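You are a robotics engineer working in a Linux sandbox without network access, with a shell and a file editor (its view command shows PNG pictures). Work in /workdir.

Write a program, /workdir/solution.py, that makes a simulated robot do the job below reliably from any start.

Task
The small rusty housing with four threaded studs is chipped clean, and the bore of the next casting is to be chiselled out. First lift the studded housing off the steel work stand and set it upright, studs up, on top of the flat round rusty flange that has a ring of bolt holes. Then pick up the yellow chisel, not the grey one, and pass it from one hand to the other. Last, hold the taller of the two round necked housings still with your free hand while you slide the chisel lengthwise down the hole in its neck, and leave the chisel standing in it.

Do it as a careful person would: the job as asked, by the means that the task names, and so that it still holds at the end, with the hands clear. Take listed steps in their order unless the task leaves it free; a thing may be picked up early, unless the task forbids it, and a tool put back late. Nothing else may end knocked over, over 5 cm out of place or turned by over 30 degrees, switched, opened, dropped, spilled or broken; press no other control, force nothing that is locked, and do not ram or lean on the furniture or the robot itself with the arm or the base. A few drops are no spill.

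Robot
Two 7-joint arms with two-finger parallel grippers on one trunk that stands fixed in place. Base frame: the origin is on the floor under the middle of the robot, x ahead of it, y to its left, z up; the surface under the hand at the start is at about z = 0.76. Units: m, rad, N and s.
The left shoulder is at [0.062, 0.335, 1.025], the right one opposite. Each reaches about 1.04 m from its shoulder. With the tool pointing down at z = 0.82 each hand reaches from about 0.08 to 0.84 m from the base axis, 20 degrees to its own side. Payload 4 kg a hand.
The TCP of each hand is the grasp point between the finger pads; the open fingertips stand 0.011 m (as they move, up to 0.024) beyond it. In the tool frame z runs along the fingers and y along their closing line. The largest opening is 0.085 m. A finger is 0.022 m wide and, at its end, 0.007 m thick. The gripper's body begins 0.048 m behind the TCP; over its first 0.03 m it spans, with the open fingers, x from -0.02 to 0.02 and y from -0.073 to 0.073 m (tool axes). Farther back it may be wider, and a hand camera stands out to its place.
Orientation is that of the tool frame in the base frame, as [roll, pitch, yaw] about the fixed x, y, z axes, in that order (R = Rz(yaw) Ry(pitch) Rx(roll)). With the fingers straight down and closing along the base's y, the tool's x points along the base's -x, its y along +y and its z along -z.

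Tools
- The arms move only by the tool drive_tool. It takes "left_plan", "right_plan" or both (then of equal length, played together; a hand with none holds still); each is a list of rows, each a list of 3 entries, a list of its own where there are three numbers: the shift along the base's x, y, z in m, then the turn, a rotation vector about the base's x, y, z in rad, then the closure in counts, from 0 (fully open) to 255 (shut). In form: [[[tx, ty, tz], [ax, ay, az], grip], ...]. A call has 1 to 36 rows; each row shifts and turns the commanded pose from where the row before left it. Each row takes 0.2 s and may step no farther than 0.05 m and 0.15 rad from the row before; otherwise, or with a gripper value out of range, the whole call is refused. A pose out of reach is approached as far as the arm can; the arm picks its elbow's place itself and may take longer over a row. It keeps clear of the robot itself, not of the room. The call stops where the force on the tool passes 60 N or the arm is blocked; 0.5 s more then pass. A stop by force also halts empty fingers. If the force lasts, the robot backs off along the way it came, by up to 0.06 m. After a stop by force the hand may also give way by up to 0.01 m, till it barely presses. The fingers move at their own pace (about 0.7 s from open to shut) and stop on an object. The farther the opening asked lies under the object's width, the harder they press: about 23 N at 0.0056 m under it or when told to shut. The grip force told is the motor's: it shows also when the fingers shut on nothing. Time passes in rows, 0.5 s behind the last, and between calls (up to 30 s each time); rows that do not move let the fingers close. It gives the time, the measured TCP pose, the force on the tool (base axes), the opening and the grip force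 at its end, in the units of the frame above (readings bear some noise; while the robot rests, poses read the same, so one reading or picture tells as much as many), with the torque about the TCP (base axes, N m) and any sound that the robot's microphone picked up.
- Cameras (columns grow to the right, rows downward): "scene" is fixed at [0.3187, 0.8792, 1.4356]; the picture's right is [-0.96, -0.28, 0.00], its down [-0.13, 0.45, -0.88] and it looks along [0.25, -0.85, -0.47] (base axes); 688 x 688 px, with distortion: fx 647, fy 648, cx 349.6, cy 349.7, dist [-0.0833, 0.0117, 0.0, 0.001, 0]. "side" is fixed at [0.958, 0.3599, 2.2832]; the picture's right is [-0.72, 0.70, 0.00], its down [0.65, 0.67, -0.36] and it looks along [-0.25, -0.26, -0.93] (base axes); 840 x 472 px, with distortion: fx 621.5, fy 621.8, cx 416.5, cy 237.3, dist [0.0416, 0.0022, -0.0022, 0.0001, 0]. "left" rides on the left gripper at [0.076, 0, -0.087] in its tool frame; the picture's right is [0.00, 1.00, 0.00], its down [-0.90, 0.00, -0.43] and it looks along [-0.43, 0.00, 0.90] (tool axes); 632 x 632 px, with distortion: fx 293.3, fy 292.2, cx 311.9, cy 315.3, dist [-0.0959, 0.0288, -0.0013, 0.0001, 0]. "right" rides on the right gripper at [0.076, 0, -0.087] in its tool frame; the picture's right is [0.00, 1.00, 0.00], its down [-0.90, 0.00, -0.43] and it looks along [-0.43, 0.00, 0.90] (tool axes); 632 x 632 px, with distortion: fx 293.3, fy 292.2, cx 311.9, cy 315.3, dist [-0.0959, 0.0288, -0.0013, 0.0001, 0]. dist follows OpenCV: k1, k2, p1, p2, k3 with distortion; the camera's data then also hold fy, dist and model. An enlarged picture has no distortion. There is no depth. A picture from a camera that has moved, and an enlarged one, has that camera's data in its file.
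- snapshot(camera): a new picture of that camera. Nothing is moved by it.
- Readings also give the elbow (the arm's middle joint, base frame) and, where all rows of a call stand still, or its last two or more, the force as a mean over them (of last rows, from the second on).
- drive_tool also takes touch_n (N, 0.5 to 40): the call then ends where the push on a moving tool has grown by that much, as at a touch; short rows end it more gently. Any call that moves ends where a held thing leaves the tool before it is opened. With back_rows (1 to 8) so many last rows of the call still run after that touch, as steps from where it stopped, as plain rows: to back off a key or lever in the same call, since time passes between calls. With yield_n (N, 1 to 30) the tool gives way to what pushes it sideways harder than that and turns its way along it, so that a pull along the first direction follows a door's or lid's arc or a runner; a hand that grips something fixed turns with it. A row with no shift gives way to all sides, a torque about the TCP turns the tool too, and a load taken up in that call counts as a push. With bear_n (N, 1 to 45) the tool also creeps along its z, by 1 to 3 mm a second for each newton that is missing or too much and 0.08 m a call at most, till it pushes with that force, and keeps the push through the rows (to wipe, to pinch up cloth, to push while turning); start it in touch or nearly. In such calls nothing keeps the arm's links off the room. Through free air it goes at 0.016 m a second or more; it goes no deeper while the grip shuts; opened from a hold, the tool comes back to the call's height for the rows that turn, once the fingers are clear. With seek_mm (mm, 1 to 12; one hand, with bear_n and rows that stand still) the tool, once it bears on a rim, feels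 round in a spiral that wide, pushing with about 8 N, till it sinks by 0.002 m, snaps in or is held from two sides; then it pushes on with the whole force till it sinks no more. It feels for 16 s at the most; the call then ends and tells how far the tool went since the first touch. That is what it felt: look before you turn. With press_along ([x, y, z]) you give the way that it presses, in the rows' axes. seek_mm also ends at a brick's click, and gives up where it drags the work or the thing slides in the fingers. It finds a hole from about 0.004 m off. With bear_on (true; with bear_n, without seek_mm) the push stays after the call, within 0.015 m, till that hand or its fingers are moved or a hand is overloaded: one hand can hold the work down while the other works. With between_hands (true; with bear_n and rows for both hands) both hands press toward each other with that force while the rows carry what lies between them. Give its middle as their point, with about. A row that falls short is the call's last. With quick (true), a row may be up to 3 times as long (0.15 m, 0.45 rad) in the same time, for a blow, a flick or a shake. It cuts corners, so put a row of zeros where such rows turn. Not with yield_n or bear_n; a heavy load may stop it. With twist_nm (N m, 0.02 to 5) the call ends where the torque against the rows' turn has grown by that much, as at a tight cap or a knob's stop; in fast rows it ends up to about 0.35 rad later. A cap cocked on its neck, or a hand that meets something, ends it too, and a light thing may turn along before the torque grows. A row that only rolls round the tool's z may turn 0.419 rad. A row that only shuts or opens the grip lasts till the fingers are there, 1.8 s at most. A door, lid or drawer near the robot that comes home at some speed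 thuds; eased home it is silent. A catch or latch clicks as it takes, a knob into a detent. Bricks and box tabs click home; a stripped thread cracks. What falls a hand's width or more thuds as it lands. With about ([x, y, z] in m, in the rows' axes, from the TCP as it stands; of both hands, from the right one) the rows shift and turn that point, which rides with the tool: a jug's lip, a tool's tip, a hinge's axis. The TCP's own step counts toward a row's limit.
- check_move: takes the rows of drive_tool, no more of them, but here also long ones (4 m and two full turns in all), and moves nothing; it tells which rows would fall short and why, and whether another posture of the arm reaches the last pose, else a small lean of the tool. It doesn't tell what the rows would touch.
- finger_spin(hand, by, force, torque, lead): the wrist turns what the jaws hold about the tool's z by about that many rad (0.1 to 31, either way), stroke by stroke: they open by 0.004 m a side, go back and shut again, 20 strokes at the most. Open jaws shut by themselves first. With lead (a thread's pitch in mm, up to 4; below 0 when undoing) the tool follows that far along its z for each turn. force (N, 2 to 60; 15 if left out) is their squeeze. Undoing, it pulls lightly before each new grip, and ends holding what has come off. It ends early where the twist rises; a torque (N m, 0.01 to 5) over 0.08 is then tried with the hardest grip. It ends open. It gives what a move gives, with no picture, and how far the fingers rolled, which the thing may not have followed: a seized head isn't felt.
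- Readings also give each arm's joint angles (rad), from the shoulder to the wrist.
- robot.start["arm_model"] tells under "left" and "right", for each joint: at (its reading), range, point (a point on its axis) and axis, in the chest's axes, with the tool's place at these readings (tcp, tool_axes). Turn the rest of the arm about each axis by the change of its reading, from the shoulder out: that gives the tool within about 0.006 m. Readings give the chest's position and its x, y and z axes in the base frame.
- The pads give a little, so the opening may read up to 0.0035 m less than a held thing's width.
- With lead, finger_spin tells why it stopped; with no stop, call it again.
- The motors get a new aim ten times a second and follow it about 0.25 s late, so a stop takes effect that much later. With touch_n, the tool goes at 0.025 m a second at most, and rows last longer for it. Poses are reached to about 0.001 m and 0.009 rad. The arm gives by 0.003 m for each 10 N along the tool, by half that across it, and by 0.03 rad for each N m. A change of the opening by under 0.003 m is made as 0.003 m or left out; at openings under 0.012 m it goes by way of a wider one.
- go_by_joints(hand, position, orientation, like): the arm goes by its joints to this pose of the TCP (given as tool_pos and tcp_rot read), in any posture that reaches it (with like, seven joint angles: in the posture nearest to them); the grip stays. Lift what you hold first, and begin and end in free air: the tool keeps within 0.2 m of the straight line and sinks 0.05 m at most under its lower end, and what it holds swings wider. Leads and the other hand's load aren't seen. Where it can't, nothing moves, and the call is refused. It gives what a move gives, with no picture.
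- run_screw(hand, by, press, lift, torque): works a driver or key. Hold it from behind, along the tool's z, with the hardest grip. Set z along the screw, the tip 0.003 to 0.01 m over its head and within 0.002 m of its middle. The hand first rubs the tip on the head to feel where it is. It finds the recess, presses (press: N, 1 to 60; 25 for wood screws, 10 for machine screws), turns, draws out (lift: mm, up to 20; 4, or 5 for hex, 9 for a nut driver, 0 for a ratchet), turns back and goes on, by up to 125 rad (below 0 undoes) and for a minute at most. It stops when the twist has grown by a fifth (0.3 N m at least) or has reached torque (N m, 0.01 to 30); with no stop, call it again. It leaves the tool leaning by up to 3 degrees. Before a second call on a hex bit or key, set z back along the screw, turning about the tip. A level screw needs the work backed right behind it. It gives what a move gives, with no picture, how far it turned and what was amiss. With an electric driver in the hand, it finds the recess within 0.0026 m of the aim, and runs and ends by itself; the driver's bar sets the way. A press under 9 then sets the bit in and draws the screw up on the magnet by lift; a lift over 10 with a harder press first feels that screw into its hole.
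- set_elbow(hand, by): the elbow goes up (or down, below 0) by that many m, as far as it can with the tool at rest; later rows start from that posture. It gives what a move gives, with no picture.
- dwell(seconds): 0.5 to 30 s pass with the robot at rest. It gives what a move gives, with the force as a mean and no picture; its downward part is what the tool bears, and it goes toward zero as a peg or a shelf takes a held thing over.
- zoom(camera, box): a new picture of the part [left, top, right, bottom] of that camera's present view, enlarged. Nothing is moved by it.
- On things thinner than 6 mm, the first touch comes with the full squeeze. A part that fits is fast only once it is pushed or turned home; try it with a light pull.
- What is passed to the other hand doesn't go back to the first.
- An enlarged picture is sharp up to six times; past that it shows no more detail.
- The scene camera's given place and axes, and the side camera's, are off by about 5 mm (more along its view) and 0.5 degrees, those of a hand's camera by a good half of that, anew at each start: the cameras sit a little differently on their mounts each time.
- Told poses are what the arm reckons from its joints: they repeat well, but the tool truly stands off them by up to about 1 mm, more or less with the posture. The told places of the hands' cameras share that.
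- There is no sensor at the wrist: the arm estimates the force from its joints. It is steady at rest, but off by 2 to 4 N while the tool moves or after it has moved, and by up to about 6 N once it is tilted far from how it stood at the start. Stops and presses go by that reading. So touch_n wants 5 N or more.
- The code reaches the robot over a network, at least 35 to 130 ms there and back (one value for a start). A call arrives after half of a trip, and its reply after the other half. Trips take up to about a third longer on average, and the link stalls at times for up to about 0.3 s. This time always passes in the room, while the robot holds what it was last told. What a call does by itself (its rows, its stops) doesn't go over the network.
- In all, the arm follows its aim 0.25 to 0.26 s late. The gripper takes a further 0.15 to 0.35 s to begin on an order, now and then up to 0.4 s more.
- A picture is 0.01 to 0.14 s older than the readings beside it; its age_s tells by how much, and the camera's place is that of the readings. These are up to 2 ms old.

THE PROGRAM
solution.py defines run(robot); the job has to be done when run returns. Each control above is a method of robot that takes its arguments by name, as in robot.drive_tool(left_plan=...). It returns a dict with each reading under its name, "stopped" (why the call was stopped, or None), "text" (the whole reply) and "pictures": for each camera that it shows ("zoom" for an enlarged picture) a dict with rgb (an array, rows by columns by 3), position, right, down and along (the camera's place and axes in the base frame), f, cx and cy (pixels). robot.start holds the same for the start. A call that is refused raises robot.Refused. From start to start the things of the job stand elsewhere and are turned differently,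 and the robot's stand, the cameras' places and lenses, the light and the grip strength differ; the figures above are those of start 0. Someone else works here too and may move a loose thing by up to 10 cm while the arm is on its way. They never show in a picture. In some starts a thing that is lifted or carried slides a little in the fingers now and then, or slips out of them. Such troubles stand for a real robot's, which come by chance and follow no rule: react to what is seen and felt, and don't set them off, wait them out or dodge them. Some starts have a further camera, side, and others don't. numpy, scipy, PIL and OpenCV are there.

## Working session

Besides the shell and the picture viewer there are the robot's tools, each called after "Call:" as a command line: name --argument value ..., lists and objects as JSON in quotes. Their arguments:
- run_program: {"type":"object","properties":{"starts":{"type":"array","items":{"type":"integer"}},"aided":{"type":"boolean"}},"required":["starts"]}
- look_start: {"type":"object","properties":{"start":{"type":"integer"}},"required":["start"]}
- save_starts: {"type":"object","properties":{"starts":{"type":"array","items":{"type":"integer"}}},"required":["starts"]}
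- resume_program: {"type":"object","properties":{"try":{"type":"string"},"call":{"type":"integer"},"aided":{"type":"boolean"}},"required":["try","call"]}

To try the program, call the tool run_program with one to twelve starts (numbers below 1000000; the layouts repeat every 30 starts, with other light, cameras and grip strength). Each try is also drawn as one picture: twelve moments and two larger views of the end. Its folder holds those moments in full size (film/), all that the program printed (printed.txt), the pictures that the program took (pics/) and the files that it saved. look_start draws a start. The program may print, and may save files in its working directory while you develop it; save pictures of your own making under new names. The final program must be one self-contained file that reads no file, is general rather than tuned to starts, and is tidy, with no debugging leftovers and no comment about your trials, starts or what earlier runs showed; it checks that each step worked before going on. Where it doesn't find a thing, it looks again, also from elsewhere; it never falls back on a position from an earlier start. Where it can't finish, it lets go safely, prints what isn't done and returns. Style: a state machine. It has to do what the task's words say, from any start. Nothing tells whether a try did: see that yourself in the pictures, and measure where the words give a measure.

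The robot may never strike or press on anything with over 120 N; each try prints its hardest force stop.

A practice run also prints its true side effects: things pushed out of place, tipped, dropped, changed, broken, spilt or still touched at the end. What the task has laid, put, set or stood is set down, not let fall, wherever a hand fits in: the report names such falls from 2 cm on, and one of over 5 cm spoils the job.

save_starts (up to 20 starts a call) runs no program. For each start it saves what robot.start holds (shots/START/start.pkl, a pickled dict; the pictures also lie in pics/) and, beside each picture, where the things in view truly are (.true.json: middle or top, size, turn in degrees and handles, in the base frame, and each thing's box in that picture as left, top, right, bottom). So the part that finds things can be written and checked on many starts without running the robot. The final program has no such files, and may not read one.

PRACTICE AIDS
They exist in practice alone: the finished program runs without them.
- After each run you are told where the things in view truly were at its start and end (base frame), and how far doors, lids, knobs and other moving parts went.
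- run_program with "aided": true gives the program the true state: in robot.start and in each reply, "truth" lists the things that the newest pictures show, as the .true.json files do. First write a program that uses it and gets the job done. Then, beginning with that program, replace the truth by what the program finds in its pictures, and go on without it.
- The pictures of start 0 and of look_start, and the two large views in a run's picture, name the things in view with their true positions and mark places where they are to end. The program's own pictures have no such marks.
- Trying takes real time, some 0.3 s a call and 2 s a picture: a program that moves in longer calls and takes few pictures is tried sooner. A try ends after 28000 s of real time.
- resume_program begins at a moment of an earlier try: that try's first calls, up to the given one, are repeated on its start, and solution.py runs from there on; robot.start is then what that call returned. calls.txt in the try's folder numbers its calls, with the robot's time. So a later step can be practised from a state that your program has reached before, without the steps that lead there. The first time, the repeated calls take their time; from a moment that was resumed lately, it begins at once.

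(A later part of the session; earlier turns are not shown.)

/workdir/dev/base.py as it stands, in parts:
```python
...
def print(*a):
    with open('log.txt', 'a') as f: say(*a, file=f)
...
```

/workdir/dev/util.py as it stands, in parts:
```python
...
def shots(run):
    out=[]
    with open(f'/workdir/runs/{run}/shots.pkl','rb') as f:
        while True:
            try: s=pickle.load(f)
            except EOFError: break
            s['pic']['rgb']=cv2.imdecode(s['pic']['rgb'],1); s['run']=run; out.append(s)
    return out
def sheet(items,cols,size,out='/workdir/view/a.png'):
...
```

```bash
cd /workdir && ls && ls dev runs && cat dev/base.py
```

```text
dev
pics
runs
shots
solution.py
start0
view
dev:
base.py
ex1.py
ex2.py
ex3.py
h0.npy
kin.py
lib.py
sheet.py
t1.py
t2.py
t3.py
util.py

runs:
003_start2
004_start0
005_start0
006_start1
006_start15
006_start18
006_start2
006_start20
006_start3
006_start7
006_start9
007_start10
007_start11
007_start12
007_start13
007_start14
007_start16
007_start4
007_start5
007_start6
007_start8
import pickle
import cv2
import numpy as np
from scipy.spatial.transform import Rotation

UP = np.array([0.0, 0.0, 1.0])
say = print
def print(*a):
    with open('log.txt', 'a') as f: say(*a, file=f)
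def unit(v):
    v = np.asarray(v, float); return v / np.linalg.norm(v)
def turn(v): return Rotation.from_rotvec(v).as_matrix()
def turn_between(R0, R1): return Rotation.from_matrix(R1 @ R0.T).as_rotvec()
def azimuth(v): return float(np.arctan2(v[1], v[0]))
def heading(a): return np.array([np.cos(a), np.sin(a), 0.0])
def wrap(a): return (a + np.pi) % (2*np.pi) - np.pi
def aim(az, dip, roll=0.0):
    level = np.array([[0, 0, 1], [0, -1, 0], [1, 0, 0]], float)
    return turn([0, 0, az]) @ turn([0, dip, 0]) @ level @ turn([0, 0, roll])
def axes(z, y):
    z = unit(z); y = unit(y - z * (y @ z)); return np.column_stack([np.cross(y, z), y, z])
CAMERA_AT = np.array([0.076, 0.0, -0.087]); CAMERA_DIP = 0.444
def view_pose(eye, target, az=None):
    d = np.asarray(target) - eye
    az = azimuth(d) if az is None else az
    R = aim(az, np.arctan2(-d[2], d @ heading(az)) - CAMERA_DIP)
    return eye - R @ CAMERA_AT, R
def project(pic,P):
    P=np.atleast_2d(P)-pic['position']
    z=P@pic['along']; x=P@pic['right']/z; y=P@pic['down']/z
    if pic.get('dist') is not None:
        k1,k2,p1,p2,k3=pic['dist']; r2=x*x+y*y; s=1+k1*r2+k2*r2*r2+k3*r2**3
        x,y=x*s+2*p1*x*y+p2*(r2+2*x*x), y*s+p1*(r2+2*y*y)+2*p2*x*y
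    return np.column_stack([pic['cx']+pic['f']*x,pic['cy']+pic.get('fy',pic['f'])*y])

class Chain:
    def __init__(self, start, hand):
        m = start['arm_model'][hand]
        base, chest = np.array(start['chest position']), np.array(start['chest axes']).T
        self.zero = np.array(m['at']); self.low, self.high = np.array(m['range']).T
        self.points = np.array(m['point']) @ chest.T + base
        self.axes = np.array([unit(chest @ a) for a in m['axis']])
        self.tcp = chest @ m['tcp'] + base
        self.tool = chest @ np.array(m['tool_axes']).T
        self.shoulder = np.append(self.points[0, :2], self.points[1, 2])
    def forward(self, q):
        R, t, points, axes_ = np.eye(3), np.zeros(3), [], []
        for p, step, a in zip(self.points, Rotation.from_rotvec(self.axes * (q - self.zero)[:, None]).as_matrix(), self.axes):
            points.append(R @ p + t); axes_.append(R @ a)
            t = t + R @ (p - step @ p); R = R @ step
        return R @ self.tcp + t, R @ self.tool, np.array(points), np.array(axes_)
    def solve(self, p, R, seed=None):
        sign = np.sign(self.axes[0, 2])
        rest = np.array([sign * azimuth(p - 0.31 * R[:, 2] - self.shoulder), 0.6, 0, 1.4, 0, 0.5, 0])
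        best = None
        seeds = [seed] if seed is not None else [np.r_[rest[:5], b, r] for b in (1.0, -1.0) for r in (-2.0, 0.0, 2.0)]
        for q in seeds:
            q = np.array(q, float)
            for i in range(60):
                tcp, tool, points, ax = self.forward(q)
                miss = np.r_[p - tcp, 0.3 * turn_between(tool, R)]
                J = np.vstack([np.cross(ax, tcp - points).T, 0.3 * ax.T])
                pull = np.array([1, 1, 30, 1, 6, 1, 2]) * 1e-4 * (1 if i < 40 else 0.3)
                want = np.array([q[0], q[1], 0, q[3], 0, q[5], 0]) if i < 40 else q
                step = np.linalg.solve(J.T @ J + np.diag(pull + 1e-3*(i<40)), J.T @ miss + pull * (want - q))
                q = np.clip(q + step * min(1, 0.4 / (np.abs(step).max() + 1e-9)), self.low + 0.03, self.high - 0.03)
            cost = 1000 * np.linalg.norm(miss) + 3 * q[2] ** 2 + 0.6 * q[4] ** 2 + 0.1 * q[6] ** 2
            if best is None or cost < best[0]: best = cost, q, np.linalg.norm(miss)
        return best[1], best[2]

class Bot:
    def __init__(s, robot):
        s.r = robot; s.last = robot.start; s.grip = {'left': 0, 'right': 0}
        s.chain = {h: Chain(robot.start, h) for h in s.grip}; s.shots = []; s.T = {}
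        s.note(robot.start)
    def note(s, r):
        for t in r.get('truth') or []: s.T[t['name']] = t
    def true(s, key):
        return [t for n, t in s.T.items() if key in n and 'centre' in t][0]
    def pose(s, h):
        return np.array(s.last[h + '_tool_pos']), Rotation.from_euler('xyz', s.last[h + '_tcp_rot']).as_matrix()
    def report(s, h, p, R, tag):
        q, Q = s.pose(h); L = s.last
        print(f"{L['time_s']:.1f} {tag} {h} at {q.round(3)} err {np.linalg.norm(q-p):.4f} {np.linalg.norm(turn_between(Q,R)):.3f} F {L[h+'_force']} w {L[h+'_gripper_width']} q {np.round(L[h+'_joint angles'],2).tolist()} elb {np.round(L[h+'_elbow'],2).tolist()}", 'STOPPED ' + str(L['stopped']) if L['stopped'] else '')
    def line(s, h, p, R=None, step=0.04, spin=0.12, grip=None, **kw):
        p0, R0 = s.pose(h); R = R0 if R is None else R
        d = np.asarray(p) - p0; a = turn_between(R0, R)
        n = max(1, int(np.ceil(max(np.linalg.norm(d) / step, np.linalg.norm(a) / spin))))
        if grip is not None: s.grip[h] = counts(grip)
        rows = [[(d / n).tolist(), (a / n).tolist(), s.grip[h]]] * n
        for i in range(0, n, 36):
            s.last = s.r.drive_tool(**{h + '_plan': rows[i:i + 36]}, **kw)
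            if s.last['stopped']: break
        s.report(h, p, R, 'line'); stopped = s.last['stopped']
        extra = [l for l in s.last['text'].split('\n') if not l.startswith(('time_s', 'left_', 'right_', 'chest', 'left joints', 'right joints'))]
        if [e for e in extra if not e.startswith('stops so')] and not stopped: say(s.last['time_s'], '   TEXT', extra)
        if stopped and 'as much as was asked' not in stopped: say(s.last['time_s'], stopped[:70], extra[0][:30], s.pose(h)[0])
        if not stopped and np.linalg.norm(s.pose(h)[0] - p) > 0.003:
            s.last = s.r.dwell(seconds=0.6); s.report(h, p, R, 'dwell')
        return stopped
    def goto(s, h, p, R):
        q, e = s.chain[h].solve(np.asarray(p), R)
        try:
            s.last = s.r.go_by_joints(hand=h, position=[float(v) for v in p], orientation=Rotation.from_matrix(R).as_euler('xyz').tolist(), like=q.tolist())
            s.report(h, p, R, 'goto')
        except s.r.Refused as x:
            print('REFUSED', x, q.round(2), e); s.line(h, p, R)
    def elbow(s, h, by):
        p, R = s.pose(h)
        try: s.last = s.r.set_elbow(hand=h, by=by); s.report(h, p, R, 'elbow')
        except s.r.Refused as x: print('REFUSED', x)
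    def fingers(s, h, w):
        s.grip[h] = counts(w)
        s.last = s.r.drive_tool(**{h + '_plan': [[[0, 0, 0], [0, 0, 0], s.grip[h]]]})
        print(' ', h, 'fingers', w, s.last[h + '_gripper_width'], s.last[h + '_grasp_force'], s.last[h + '_force'], s.last['stopped'])
        return s.last[h + '_gripper_width']
    def keep(s, tag, c, r, pic):
        s.note(r); pic = dict(pic); pic['rgb'] = cv2.imencode('.png', pic['rgb'])[1]
        with open('shots.pkl', 'ab') as f:
            pickle.dump(dict(tag=tag, cam=c, pic=pic, truth=dict(s.T), read={k: v for k, v in s.last.items() if k not in ('pictures', 'text', 'truth', 'arm_model')}), f)
    def snap(s, c, tag):
        r = s.r.snapshot(camera=c); s.keep(tag, c, r, r['pictures'][c]); return r['pictures'][c]
    def zoom(s, c, tag, P, rad):
        if c in s.grip:
            p, R = s.pose(c); pic = dict(s.r.start['pictures'][c]); C = R @ turn([0, -CAMERA_DIP, 0])
            pic.update(position=p + R @ CAMERA_AT, right=C[:, 1], down=-C[:, 0], along=C[:, 2])
        else: pic = s.r.start['pictures'][c]
        uv = project(pic, P)[0]; h = pic['f'] * rad / ((np.asarray(P) - pic['position']) @ pic['along'])
        H, W = pic['rgb'].shape[:2]; box = [max(0, uv[0] - h), max(0, uv[1] - h), min(W, uv[0] + h), min(H, uv[1] + h)]
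        if box[2] - box[0] < 16 or box[3] - box[1] < 16: return
        r = s.r.zoom(camera=c, box=[int(b) for b in box]); s.keep(tag, c, r, r['pictures']['zoom']); return r['pictures']['zoom']
def counts(w): return int(np.clip(round(255 * (1 - w / 0.085)), 0, 255))
```

```bash
cd /workdir && cat dev/ex3.py && cat dev/util.py dev/lib.py
```

```text
rad = np.radians
class Lost(Exception): pass
def run(robot):
    b = Bot(robot)
    try: job(b, robot)
    except Lost as e:
        key, h = e.args
        b.line(h, b.pose(h)[0] + UP * 0.1, grip=0.085) if key == 'yellow' else (b.line(h, b.pose(h)[0] - b.pose(h)[1][:, 2] * 0.05, grip=0.024), b.line(h, b.pose(h)[0] + UP * 0.1))
        b.snap('side', 'lost'); t = b.true(key); say('LOST', key, h, t['centre'], t['yaw'], t['tilt']); X = np.array(t['centre'])
        o = 'left' if h == 'right' else 'right'
        b.goto(o, *view_pose(np.array([0.5, 0.38 if o == 'left' else -0.38, 1.30]), [0.6, 0.38 if o == 'left' else -0.38, 0.76], az=0.0))
        for off in ([-0.1, 0.08, 0.33], [-0.1, -0.08, 0.33]):
            b.goto(h, *view_pose(X + off, X, az=azimuth(X - b.chain[h].shoulder))); b.snap(h, 'lost'); b.zoom(h, 'lost_z', X, 0.13)
def job(b, robot):
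    cen = lambda k: np.array(b.true(k)['centre'])
    seen = {}
    def tell(k, still=False):
        t = b.true(k); print('   TRUE', k, t['centre'], t['yaw'], t['tilt'])
        moved = still and k in seen and np.linalg.norm(seen[k] - cen(k)) > 0.004
        if moved: say(b.last['time_s'], 'MOVED', k, seen[k], t['centre'], t['yaw'], t['tilt'])
        seen[k] = cen(k); return moved
    def rel(h, k):
        p, R = b.pose(h); say('  rel', h, k, ((cen(k) - p) @ R).round(3), b.true(k)['tilt'], b.last[h + '_gripper_width'])
    def carry(h, k, *a, **kw):
        b.line(h, *a, **kw)
        if b.last[h + '_gripper_width'] < 0.004: raise Lost(k, h)
    for k in ('studded', 'flange', 'yellow', 'tall bearing'): tell(k)
    b.goto('left', *view_pose(np.array([0.64, 0.28, 1.32]), [0.72, 0.24, 0.76], az=-0.2))
    b.snap('left', 'survey')
    b.goto('right', *view_pose(np.array([0.55, -0.25, 1.32]), [0.55, -0.25, 0.76], az=0.1))
    b.snap('right', 'survey')
    b.goto('right', *view_pose(np.array([0.74, -0.08, 1.30]), [0.86, 0.02, 0.95]))
    b.snap('right', 'stand'); H = cen('studded'); b.zoom('right', 'stand_z', H, 0.10)
    n = unit([0.4116, 0.1083, 0.9049]); ex = unit([0.9102, 0.0009, -0.4141]); R = axes(ex, n)
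    b.goto('right', *view_pose(H + [-0.13, 0.0, 0.20], H))
    b.zoom('right', 'stand_z2', H, 0.09); tell('studded', True); H = cen('studded')
    G = H + n * 0.012 - ex * 0.040
    b.goto('right', G - ex * 0.12 + n * 0.03, R)
    b.line('right', G - ex * 0.055, R, grip=0.024)
    b.snap('right', 'pregrasp'); tell('studded', True)
    G = cen('studded') + n * 0.012 - ex * 0.040
    b.line('right', G - ex * 0.055, R)
    b.line('right', G, R, touch_n=10)
    b.snap('right', 'grasp')
    if tell('studded', True): raise Lost('studded', 'right')
    b.fingers('right', 0)
    carry('right', 'studded', G + [-0.008, 0, 0.06], R, step=0.012)
    b.snap('right', 'lifted'); tell('studded')
    F = cen('flange'); az = rad(-30); R = aim(az, 0, -np.pi / 2)
    carry('right', 'studded', G + [-0.22, -0.10, 0.04], aim(-0.2, 0.2, -np.pi / 2), step=0.03, spin=0.08)
    P = F - heading(az) * 0.12 + UP * 0.155
    carry('right', 'studded', np.r_[(b.pose('right')[0][:2] + P[:2]) / 2, 0.94], aim(az, 0.1, -np.pi / 2), step=0.03, spin=0.08)
    carry('right', 'studded', P, R, step=0.03, spin=0.08)
    b.snap('right', 'overflange'); tell('studded'); tell('flange', True); F = cen('flange'); rel('right', 'studded')
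    P = F - heading(az) * 0.039 + UP * (0.015 + 0.0485)
    carry('right', 'studded', P + UP * 0.025, R, step=0.02, spin=0.06)
    b.snap('right', 'hover'); tell('studded')
    if tell('flange', True): P = cen('flange') - heading(az) * 0.039 + UP * (0.015 + 0.0485); carry('right', 'studded', P + UP * 0.025, R, step=0.02)
    b.line('right', P - UP * 0.01, R, step=0.003, touch_n=7)
    b.snap('right', 'down'); tell('flange', True)
    b.fingers('right', 0.024)
    b.line('right', P - heading(az) * 0.05, R, step=0.015)
    b.line('right', P - heading(az) * 0.07 + UP * 0.16, aim(az, 0.6, -np.pi / 2), grip=0.085)
    b.goto('right', *view_pose(F + [-0.08, 0.03, 0.32], F, az=azimuth(F - b.chain['right'].shoulder)))
    b.zoom('right', 'placed', F + UP * 0.03, 0.11); tell('studded'); tell('flange', True)
    for attempt in range(2):
        C = cen('yellow')
        b.goto('right', *view_pose(C + [-0.03, 0, 0.36], C, az=azimuth(C - b.chain['right'].shoulder)))
        b.snap('right', 'chisel'); tell('yellow', True); C = cen('yellow'); blade = rad(b.true('yellow')['yaw'])
        R = aim(blade + np.pi, np.pi / 2)
        b.goto('right', C + UP * 0.15, R)
        b.line('right', C + UP * 0.09, R, grip=0.05)
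        b.snap('right', 'chisel_pre')
        if tell('yellow', True): continue
        G = np.r_[C[:2], 0.7865]
        b.line('right', G + UP * 0.025, R)
        b.snap('right', 'chisel_near')
        if tell('yellow', True): b.line('right', G + UP * 0.12); continue
        b.line('right', G, R, touch_n=10)
        b.snap('right', 'chisel_at')
        if tell('yellow', True): b.line('right', G + UP * 0.12); continue
        break
    b.fingers('right', 0)
    carry('right', 'yellow', np.r_[G[:2], 0.90], R, step=0.02)
    b.snap('right', 'chisel_up'); tell('yellow')
    M = np.array([0.56, 0.10, 0.95]); azr = rad(45)
    q7 = b.last['right_joint angles'][6]; want = wrap(azr - blade - np.pi)
    if abs(want) > 1.2 and want * q7 > 0: want -= np.sign(want) * 2 * np.pi
    V = np.array([0.52, -0.03, 0.90])
    for k in (0.5, 1.0):
        carry('right', 'yellow', np.r_[G[:2], 0.9] * (1 - k) + k * V, aim(blade + np.pi + k * want, np.pi / 2))
    carry('right', 'yellow', M, aim(azr, 0), spin=0.09)
    b.elbow('right', 0.3)
    dip = rad(30); RL = aim(rad(-45), dip)
    T = M + heading(azr) * 0.0155 + UP * 0.075
    b.goto('left', T - RL[:, 2] * 0.12 + UP * 0.03, RL)
    b.line('left', T - heading(rad(-45)) * 0.13 - UP * 0.01, aim(rad(-45), rad(10)), grip=0.085)
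    b.snap('left', 'offer'); b.snap('right', 'offer'); tell('yellow'); rel('right', 'yellow')
    if b.last['right_gripper_width'] < 0.01: raise Lost('yellow', 'right')
    C = cen('yellow'); T = C + UP * 0.07 - RL[:, 2] * 0.005
    b.line('left', T - RL[:, 2] * 0.05, RL, grip=0.05)
    b.snap('left', 'offer2')
    b.line('left', T, RL, touch_n=10)
    b.fingers('left', 0)
    b.fingers('right', 0.05)
    b.line('right', M - heading(azr) * 0.07 + UP * 0.01, aim(azr, 0.1), step=0.025, grip=0.05)
    b.fingers('right', 0.085)
    b.snap('right', 'passed'); tell('yellow'); rel('left', 'yellow')
    if b.last['left_gripper_width'] < 0.01: raise Lost('yellow', 'left')
    off = cen('yellow') - b.pose('left')[0]
    tell('tall bearing', True); B = cen('tall bearing'); neck = np.r_[B[:2], 0.857]
    carry('left', 'yellow', np.r_[B[:2], 1.085] - heading(rad(-45)) * 0.09, RL, step=0.03)
    d = neck - b.chain['right'].shoulder; azh = azimuth(d); RH = aim(azh, rad(14))
    b.line('right', neck - heading(azh) * 0.10 + UP * 0.13, aim(azh, rad(14)), grip=0.085)
    b.snap('right', 'neck'); tell('tall bearing', True); B = cen('tall bearing'); neck = np.r_[B[:2], 0.857]
    b.line('right', neck - heading(azh) * 0.055 + UP * 0.05, RH, step=0.02)
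    b.line('right', neck - heading(azh) * 0.05, RH, step=0.02)
    b.snap('right', 'neck2'); tell('tall bearing', True)
    b.line('right', neck - heading(azh) * 0.004, RH, touch_n=12)
    b.fingers('right', 0)
    P = np.r_[B[:2], 0.878 + 0.098 + 0.015] - off
    carry('left', 'yellow', P, RL, step=0.02)
    b.snap('right', 'tip'); tell('yellow'); tell('tall bearing', True); rel('left', 'yellow')
    P[:2] += (cen('tall bearing') - cen('yellow'))[:2]
    b.line('left', P, RL)
    b.line('left', P - UP * 0.145, RL, step=0.005, touch_n=7)
    b.snap('right', 'in'); tell('yellow')
    b.fingers('left', 0.05)
    b.line('left', b.pose('left')[0] - RL[:, 2] * 0.14, RL, step=0.02)
    b.fingers('right', 0.085)
    b.line('right', neck - heading(azh) * 0.055, RH, step=0.02)
    b.line('right', neck - heading(azh) * 0.12 + UP * 0.13, RH, step=0.03)
    b.snap('right', 'end'); b.snap('left', 'end'); tell('yellow'); tell('tall bearing')
import sys; sys.path.insert(0,'/workdir/dev')
from lib import *
import glob, os
def load(f):
    f=f.replace('.png','').replace('.json','')
    p=json.load(open(f+'.json'))
    for k in ('position','right','down','along','dist'):
        if k in p: p[k]=np.array(p[k],float)
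    p['rgb']=cv2.imread(f+'.png')[:,:,::-1].copy(); return p
def tri(obs):
    A=np.zeros((3,3)); b=np.zeros(3)
    for pic,uv in obs:
        r=rays(pic,uv)[0]; M=np.eye(3)-np.outer(r,r); A+=M; b+=M@pic['position']
    X=np.linalg.solve(A,b)
    return X,[np.linalg.norm(project(p,X)[0]-uv).round(1) for p,uv in obs]
def onplane(pic,uv,P,n):
    r=rays(pic,uv); t=((np.asarray(P)-pic['position'])@n)/(r@n); return pic['position']+r*t[:,None]
def topview(pic,z,x0,x1,y0,y1,res):
    xs=np.arange(x1,x0,-res); ys=np.arange(y1,y0,-res); X,Y=np.meshgrid(xs,ys,indexing='ij')
    uv=project(pic,np.stack([X,Y,np.full_like(X,z)],-1).reshape(-1,3)).astype(np.float32).reshape(len(xs),len(ys),2)
    return cv2.remap(pic['rgb'],uv[...,0],uv[...,1],cv2.INTER_LINEAR)
def shots(run):
    out=[]
    with open(f'/workdir/runs/{run}/shots.pkl','rb') as f:
        while True:
            try: s=pickle.load(f)
            except EOFError: break
            s['pic']['rgb']=cv2.imdecode(s['pic']['rgb'],1); s['run']=run; out.append(s)
    return out
def sheet(items,cols,size,out='/workdir/view/a.png'):
    ims=[]
    for label,rgb in items:
        if rgb.ndim==2: rgb=np.dstack([rgb]*3)
        k=size/max(rgb.shape[:2]); im=cv2.resize(np.ascontiguousarray(rgb[:,:,::-1]),None,fx=k,fy=k,interpolation=cv2.INTER_AREA if k<1 else cv2.INTER_LINEAR)
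        c=np.zeros((size,size,3),np.uint8); c[:im.shape[0],:im.shape[1]]=im[:size,:size]
        cv2.putText(c,str(label),(4,14),0,0.45,(0,0,0),3); cv2.putText(c,str(label),(4,14),0,0.45,(255,255,0),1); ims.append(c)
    while len(ims)%cols: ims.append(np.zeros_like(ims[0]))
    cv2.imwrite(out,np.vstack([np.hstack(ims[i:i+cols]) for i in range(0,len(ims),cols)]))
import numpy as np, cv2, pickle, json
from scipy.spatial.transform import Rotation as Rot

def unit(v):
    v=np.asarray(v,float); return v/np.linalg.norm(v)
def frame(z,y=None,x=None):
    z=unit(z)
    if y is not None:
        y=np.asarray(y,float); y=unit(y-z*(y@z)); x=np.cross(y,z)
    else:
        x=np.asarray(x,float); x=unit(x-z*(x@z)); y=np.cross(z,x)
    return np.column_stack([x,y,z])
def project(pic,P):
    P=np.atleast_2d(P)-pic['position']
    z=P@pic['along']; x=P@pic['right']/z; y=P@pic['down']/z
    if pic.get('dist') is not None:
        k1,k2,p1,p2,k3=pic['dist']; r2=x*x+y*y; s=1+k1*r2+k2*r2*r2+k3*r2**3
        x,y=x*s+2*p1*x*y+p2*(r2+2*x*x), y*s+p1*(r2+2*y*y)+2*p2*x*y
    return np.column_stack([pic['cx']+pic['f']*x,pic['cy']+pic.get('fy',pic['f'])*y])
def rays(pic,uv):
    uv=np.atleast_2d(np.asarray(uv,float))
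    K=np.array([[pic['f'],0,pic['cx']],[0,pic.get('fy',pic['f']),pic['cy']],[0,0,1.]])
    d=np.asarray(pic['dist'],float) if pic.get('dist') is not None else np.zeros(5)
    n=cv2.undistortPointsIter(uv.reshape(-1,1,2),K,d,None,None,(3,30,1e-9)).reshape(-1,2)
    r=n[:,:1]*pic['right']+n[:,1:]*pic['down']+pic['along']
    return r/np.linalg.norm(r,axis=1,keepdims=True)
CAM_P=np.array([0.076,0,-0.087]); CAM_R=np.column_stack([[0,1,0],unit([-0.903,0,-0.43]),unit([-0.43,0,0.903])])
class Bot:
    def __init__(s,robot):
        s.r=robot; s.last=robot.start; s.grip={'left':0,'right':0}
        s.cmd={h:s.pose(h) for h in s.grip}
    def pose(s,h):
        return np.array(s.last[h+'_tool_pos']),Rot.from_euler('xyz',s.last[h+'_tcp_rot']).as_matrix()
    def rows(s,h,p,R,step=0.045,turn=0.14,grip=None,frm=None):
        p0,R0=frm or s.pose(h)
        d=np.asarray(p)-p0; a=Rot.from_matrix(R@R0.T).as_rotvec()
        n=max(1,int(np.ceil(max(np.linalg.norm(d)/step,np.linalg.norm(a)/turn))))
        g=s.grip[h] if grip is None else grip
        return [[(d/n).tolist(),(a/n).tolist(),int(g)] for _ in range(n)]
    def move(s,h,p,R=None,step=0.045,turn=0.14,grip=None,**kw):
        if R is None: R=s.pose(h)[1]
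        rows=s.rows(h,p,R,step,turn,grip)
        if grip is not None: s.grip[h]=grip
        for i in range(0,len(rows),36):
            s.last=s.r.drive_tool(**{h+'_plan':rows[i:i+36]},**kw)
            if s.last['stopped']: print('STOPPED',s.last['stopped']); break
        q,Q=s.pose(h)
        print(h,'at',q.round(4),'err',(q-p).round(4),round(float(np.linalg.norm(Rot.from_matrix(Q@R.T).as_rotvec())),3),'F',s.last[h+'_force'],'w',s.last[h+'_gripper_width'],'q',s.last[h+'_joint angles'])
        return s.last
    def setgrip(s,h,g):
        s.grip[h]=g
        s.last=s.r.drive_tool(**{h+'_plan':[[[0,0,0],[0,0,0],int(g)]]})
        print(h,'grip',g,s.last[h+'_gripper_width'],s.last[h+'_grasp_force'],s.last[h+'_force'],s.last[h+'_wrist_torque'])
    def snap(s,c):
        r=s.r.snapshot(camera=c); return r['pictures'][c]
    def zoom_at(s,c,pic,P,rad):
        uv=project(pic,P)[0]; d=(np.asarray(P)-pic['position'])@pic['along']; h=pic['f']*rad/d
        H,W=pic['rgb'].shape[:2]
        box=[max(0,uv[0]-h),max(0,uv[1]-h),min(W,uv[0]+h),min(H,uv[1]+h)]
        return s.r.zoom(camera=c,box=[int(b) for b in box])['pictures']['zoom']
def look_pose(cam,target,right=(0,1,0)):
    a=unit(np.asarray(target)-cam); r=np.asarray(right,float); r=unit(r-a*(r@a)); d=np.cross(a,r)
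    R=np.column_stack([r,d,a])@CAM_R.T
    return np.asarray(cam)-R@CAM_P,R
```

View /workdir/start0/pics/000_scene.png

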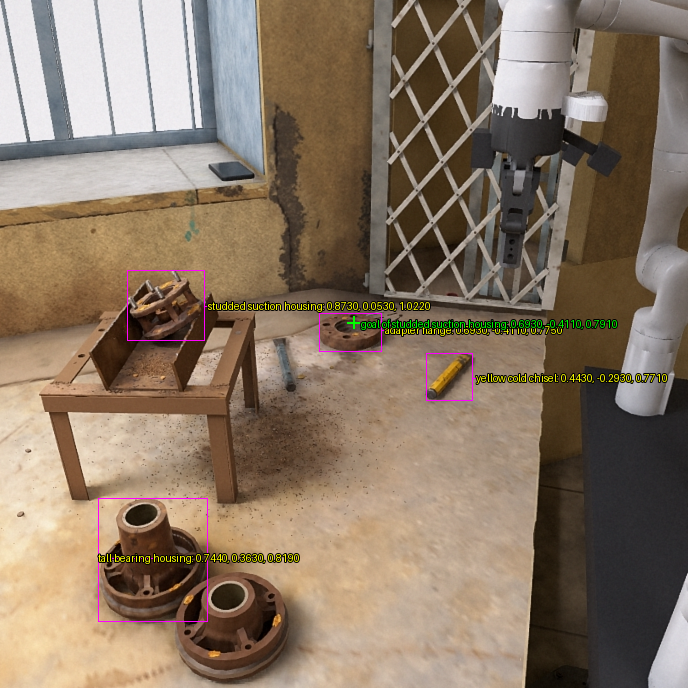

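```bash
cd /workdir && cat > /tmp/v.py <<'E'
import sys; sys.path.insert(0,'/workdir/dev')
from util import *
S=shots('007_start5')
print([(s['tag'],s['cam']) for s in S])
sheet([(s['tag']+' '+s['cam'],s['pic']['rgb']) for s in S[:12]],4,420)
E
python3 /tmp/v.py; grep -n "" runs/007_start5/log.txt | sed -n 5,30p | cut -c1-260
```

```text
[('survey', 'left'), ('survey', 'right'), ('stand', 'right'), ('stand_z', 'right'), ('stand_z2', 'right'), ('pregrasp', 'right'), ('grasp', 'right'), ('lifted', 'right'), ('overflange', 'right'), ('hover', 'right'), ('down', 'right'), ('placed', 'right'), ('chisel', 'right'), ('chisel_pre', 'right'), ('chisel_near', 'right'), ('chisel_at', 'right'), ('chisel_up', 'right'), ('offer', 'left'), ('offer', 'right'), ('offer2', 'left'), ('passed', 'right'), ('neck', 'right'), ('neck2', 'right'), ('tip', 'right'), ('in', 'right'), ('end', 'right'), ('end', 'left')]
5:7.9 goto left at [0.626 0.282 1.206] err 0.0006 0.005 F [-1.7, -1.2, -1.2] w 0.0853 q [0.06, 0.2, 0.04, 1.29, -0.12, 1.07, 0.2] elb [0.14, 0.33, 1.44] 
6:16.2 goto right at [ 0.519 -0.253  1.209] err 0.0001 0.004 F [-0.8, 0.5, 4.1] w 0.0853 q [0.33, 0.05, 0.16, 1.38, 0.02, 1.27, -0.08] elb [0.08, -0.33, 1.44] 
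7:19.1 goto right at [ 0.754 -0.069  1.185] err 0.0010 0.004 F [0.7, 0.5, 5.5] w 0.0853 q [0.16, 0.53, -0.09, 1.05, -0.42, 0.81, 0.64] elb [0.27, -0.3, 1.39] 
8:25.2 goto right at [0.777 0.053 1.112] err 0.0004 0.006 F [1.4, 2.0, 1.9] w 0.0853 q [0.79, 0.75, 0.2, 1.02, 0.77, 0.68, -1.13] elb [0.27, -0.13, 1.33] 
9:   TRUE studded [0.873, 0.053, 1.022] -87.0 25
10:29.7 goto right at [0.745 0.058 1.126] err 0.0003 0.004 F [0.1, 2.8, 2.5] w 0.0853 q [0.86, 0.67, 0.18, 1.23, 1.18, 0.64, 0.13] elb [0.24, -0.13, 1.35] 
11:31.3 line right at [0.791 0.054 1.072] err 0.0005 0.006 F [0.7, 1.0, 2.5] w 0.0235 q [0.8, 0.8, 0.2, 1.17, 1.2, 0.56, 0.09] elb [0.27, -0.12, 1.32] 
12:   TRUE studded [0.873, 0.053, 1.022] -87.0 25
13:32.1 line right at [0.791 0.054 1.074] err 0.0014 0.007 F [1.1, 1.4, 2.1] w 0.0235 q [0.81, 0.8, 0.22, 1.17, 1.21, 0.55, 0.07] elb [0.27, -0.12, 1.32] 
14:34.8 line right at [0.842 0.054 1.048] err 0.0019 0.007 F [1.5, 1.7, 2.7] w 0.0235 q [0.72, 0.92, 0.16, 0.99, 1.14, 0.55, 0.18] elb [0.32, -0.12, 1.28] 
15:   TRUE studded [0.872, 0.053, 1.022] -87.0 25
16:  right fingers 0 0.0088 29.7 [2.0, 1.4, 2.5] None
17:38.5 line right at [0.834 0.057 1.056] err 0.0534 0.061 F [1.6, 2.1, -3.9] w 0.0084 q [0.7, 0.91, 0.08, 0.94, 1.06, 0.63, 0.34] elb [0.32, -0.12, 1.28] STOPPED stopped in row 6 (right hand): the arm was blocked; the commanded pose is now the measured one
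18:   TRUE studded [0.863, 0.055, 1.027] -87.0 29
19:40.9 line right at [ 0.622 -0.045  1.092] err 0.0022 0.007 F [-1.2, 1.5, -6.9] w 0.0084 q [1.41, 0.64, 0.74, 1.85, 1.6, 0.72, -0.87] elb [0.11, -0.08, 1.36] 
20:43.1 line right at [ 0.606 -0.198  0.94 ] err 0.0005 0.007 F [-1.0, 0.6, -5.9] w 0.0084 q [1.29, 1.06, 0.73, 2.04, 1.64, 0.84, -1.47] elb [0.17, 0.02, 1.23] 
21:45.6 line right at [ 0.589 -0.351  0.932] err 0.0017 0.006 F [-0.3, 2.1, -6.3] w 0.0084 q [1.04, 1.22, 0.75, 2.34, 2.15, 1.06, -2.14] elb [0.27, 0.01, 1.17] 
22:   TRUE studded [0.623, -0.369, 0.92] -120.0 1
23:   TRUE flange [0.693, -0.411, 0.775] -82.0 0
24:47.4 line right at [ 0.659 -0.392  0.863] err 0.0006 0.007 F [-0.6, -0.6, -5.9] w 0.0084 q [0.84, 1.41, 0.74, 2.11, 2.21, 1.08, -2.2] elb [0.34, -0.02, 1.09] 
25:   TRUE studded [0.693, -0.41, 0.851] -120.0 0
26:   TRUE flange [0.693, -0.411, 0.775] -82.0 0
27:50.3 line right at [ 0.66  -0.391  0.838] err 0.0097 0.011 F [-1.4, 2.0, -1.3] w 0.0084 q [0.84, 1.47, 0.71, 2.06, 2.16, 1.08, -2.2] elb [0.35, -0.02, 1.06] STOPPED stopped in row 11 (right hand): the force on the tool changed by as much as was asked; the c
28:   TRUE flange [0.693, -0.411, 0.775] -82.0 0
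29:  right fingers 0.024 0.0239 0.1 [-0.6, 1.9, 3.7] None
30:54.2 line right at [ 0.616 -0.367  0.838] err 0.0006 0.005 F [0.1, 0.9, 1.2] w 0.0244 q [0.93, 1.46, 0.66, 2.17, 2.09, 1.11, -2.22] elb [0.32, 0.0, 1.07] 
```

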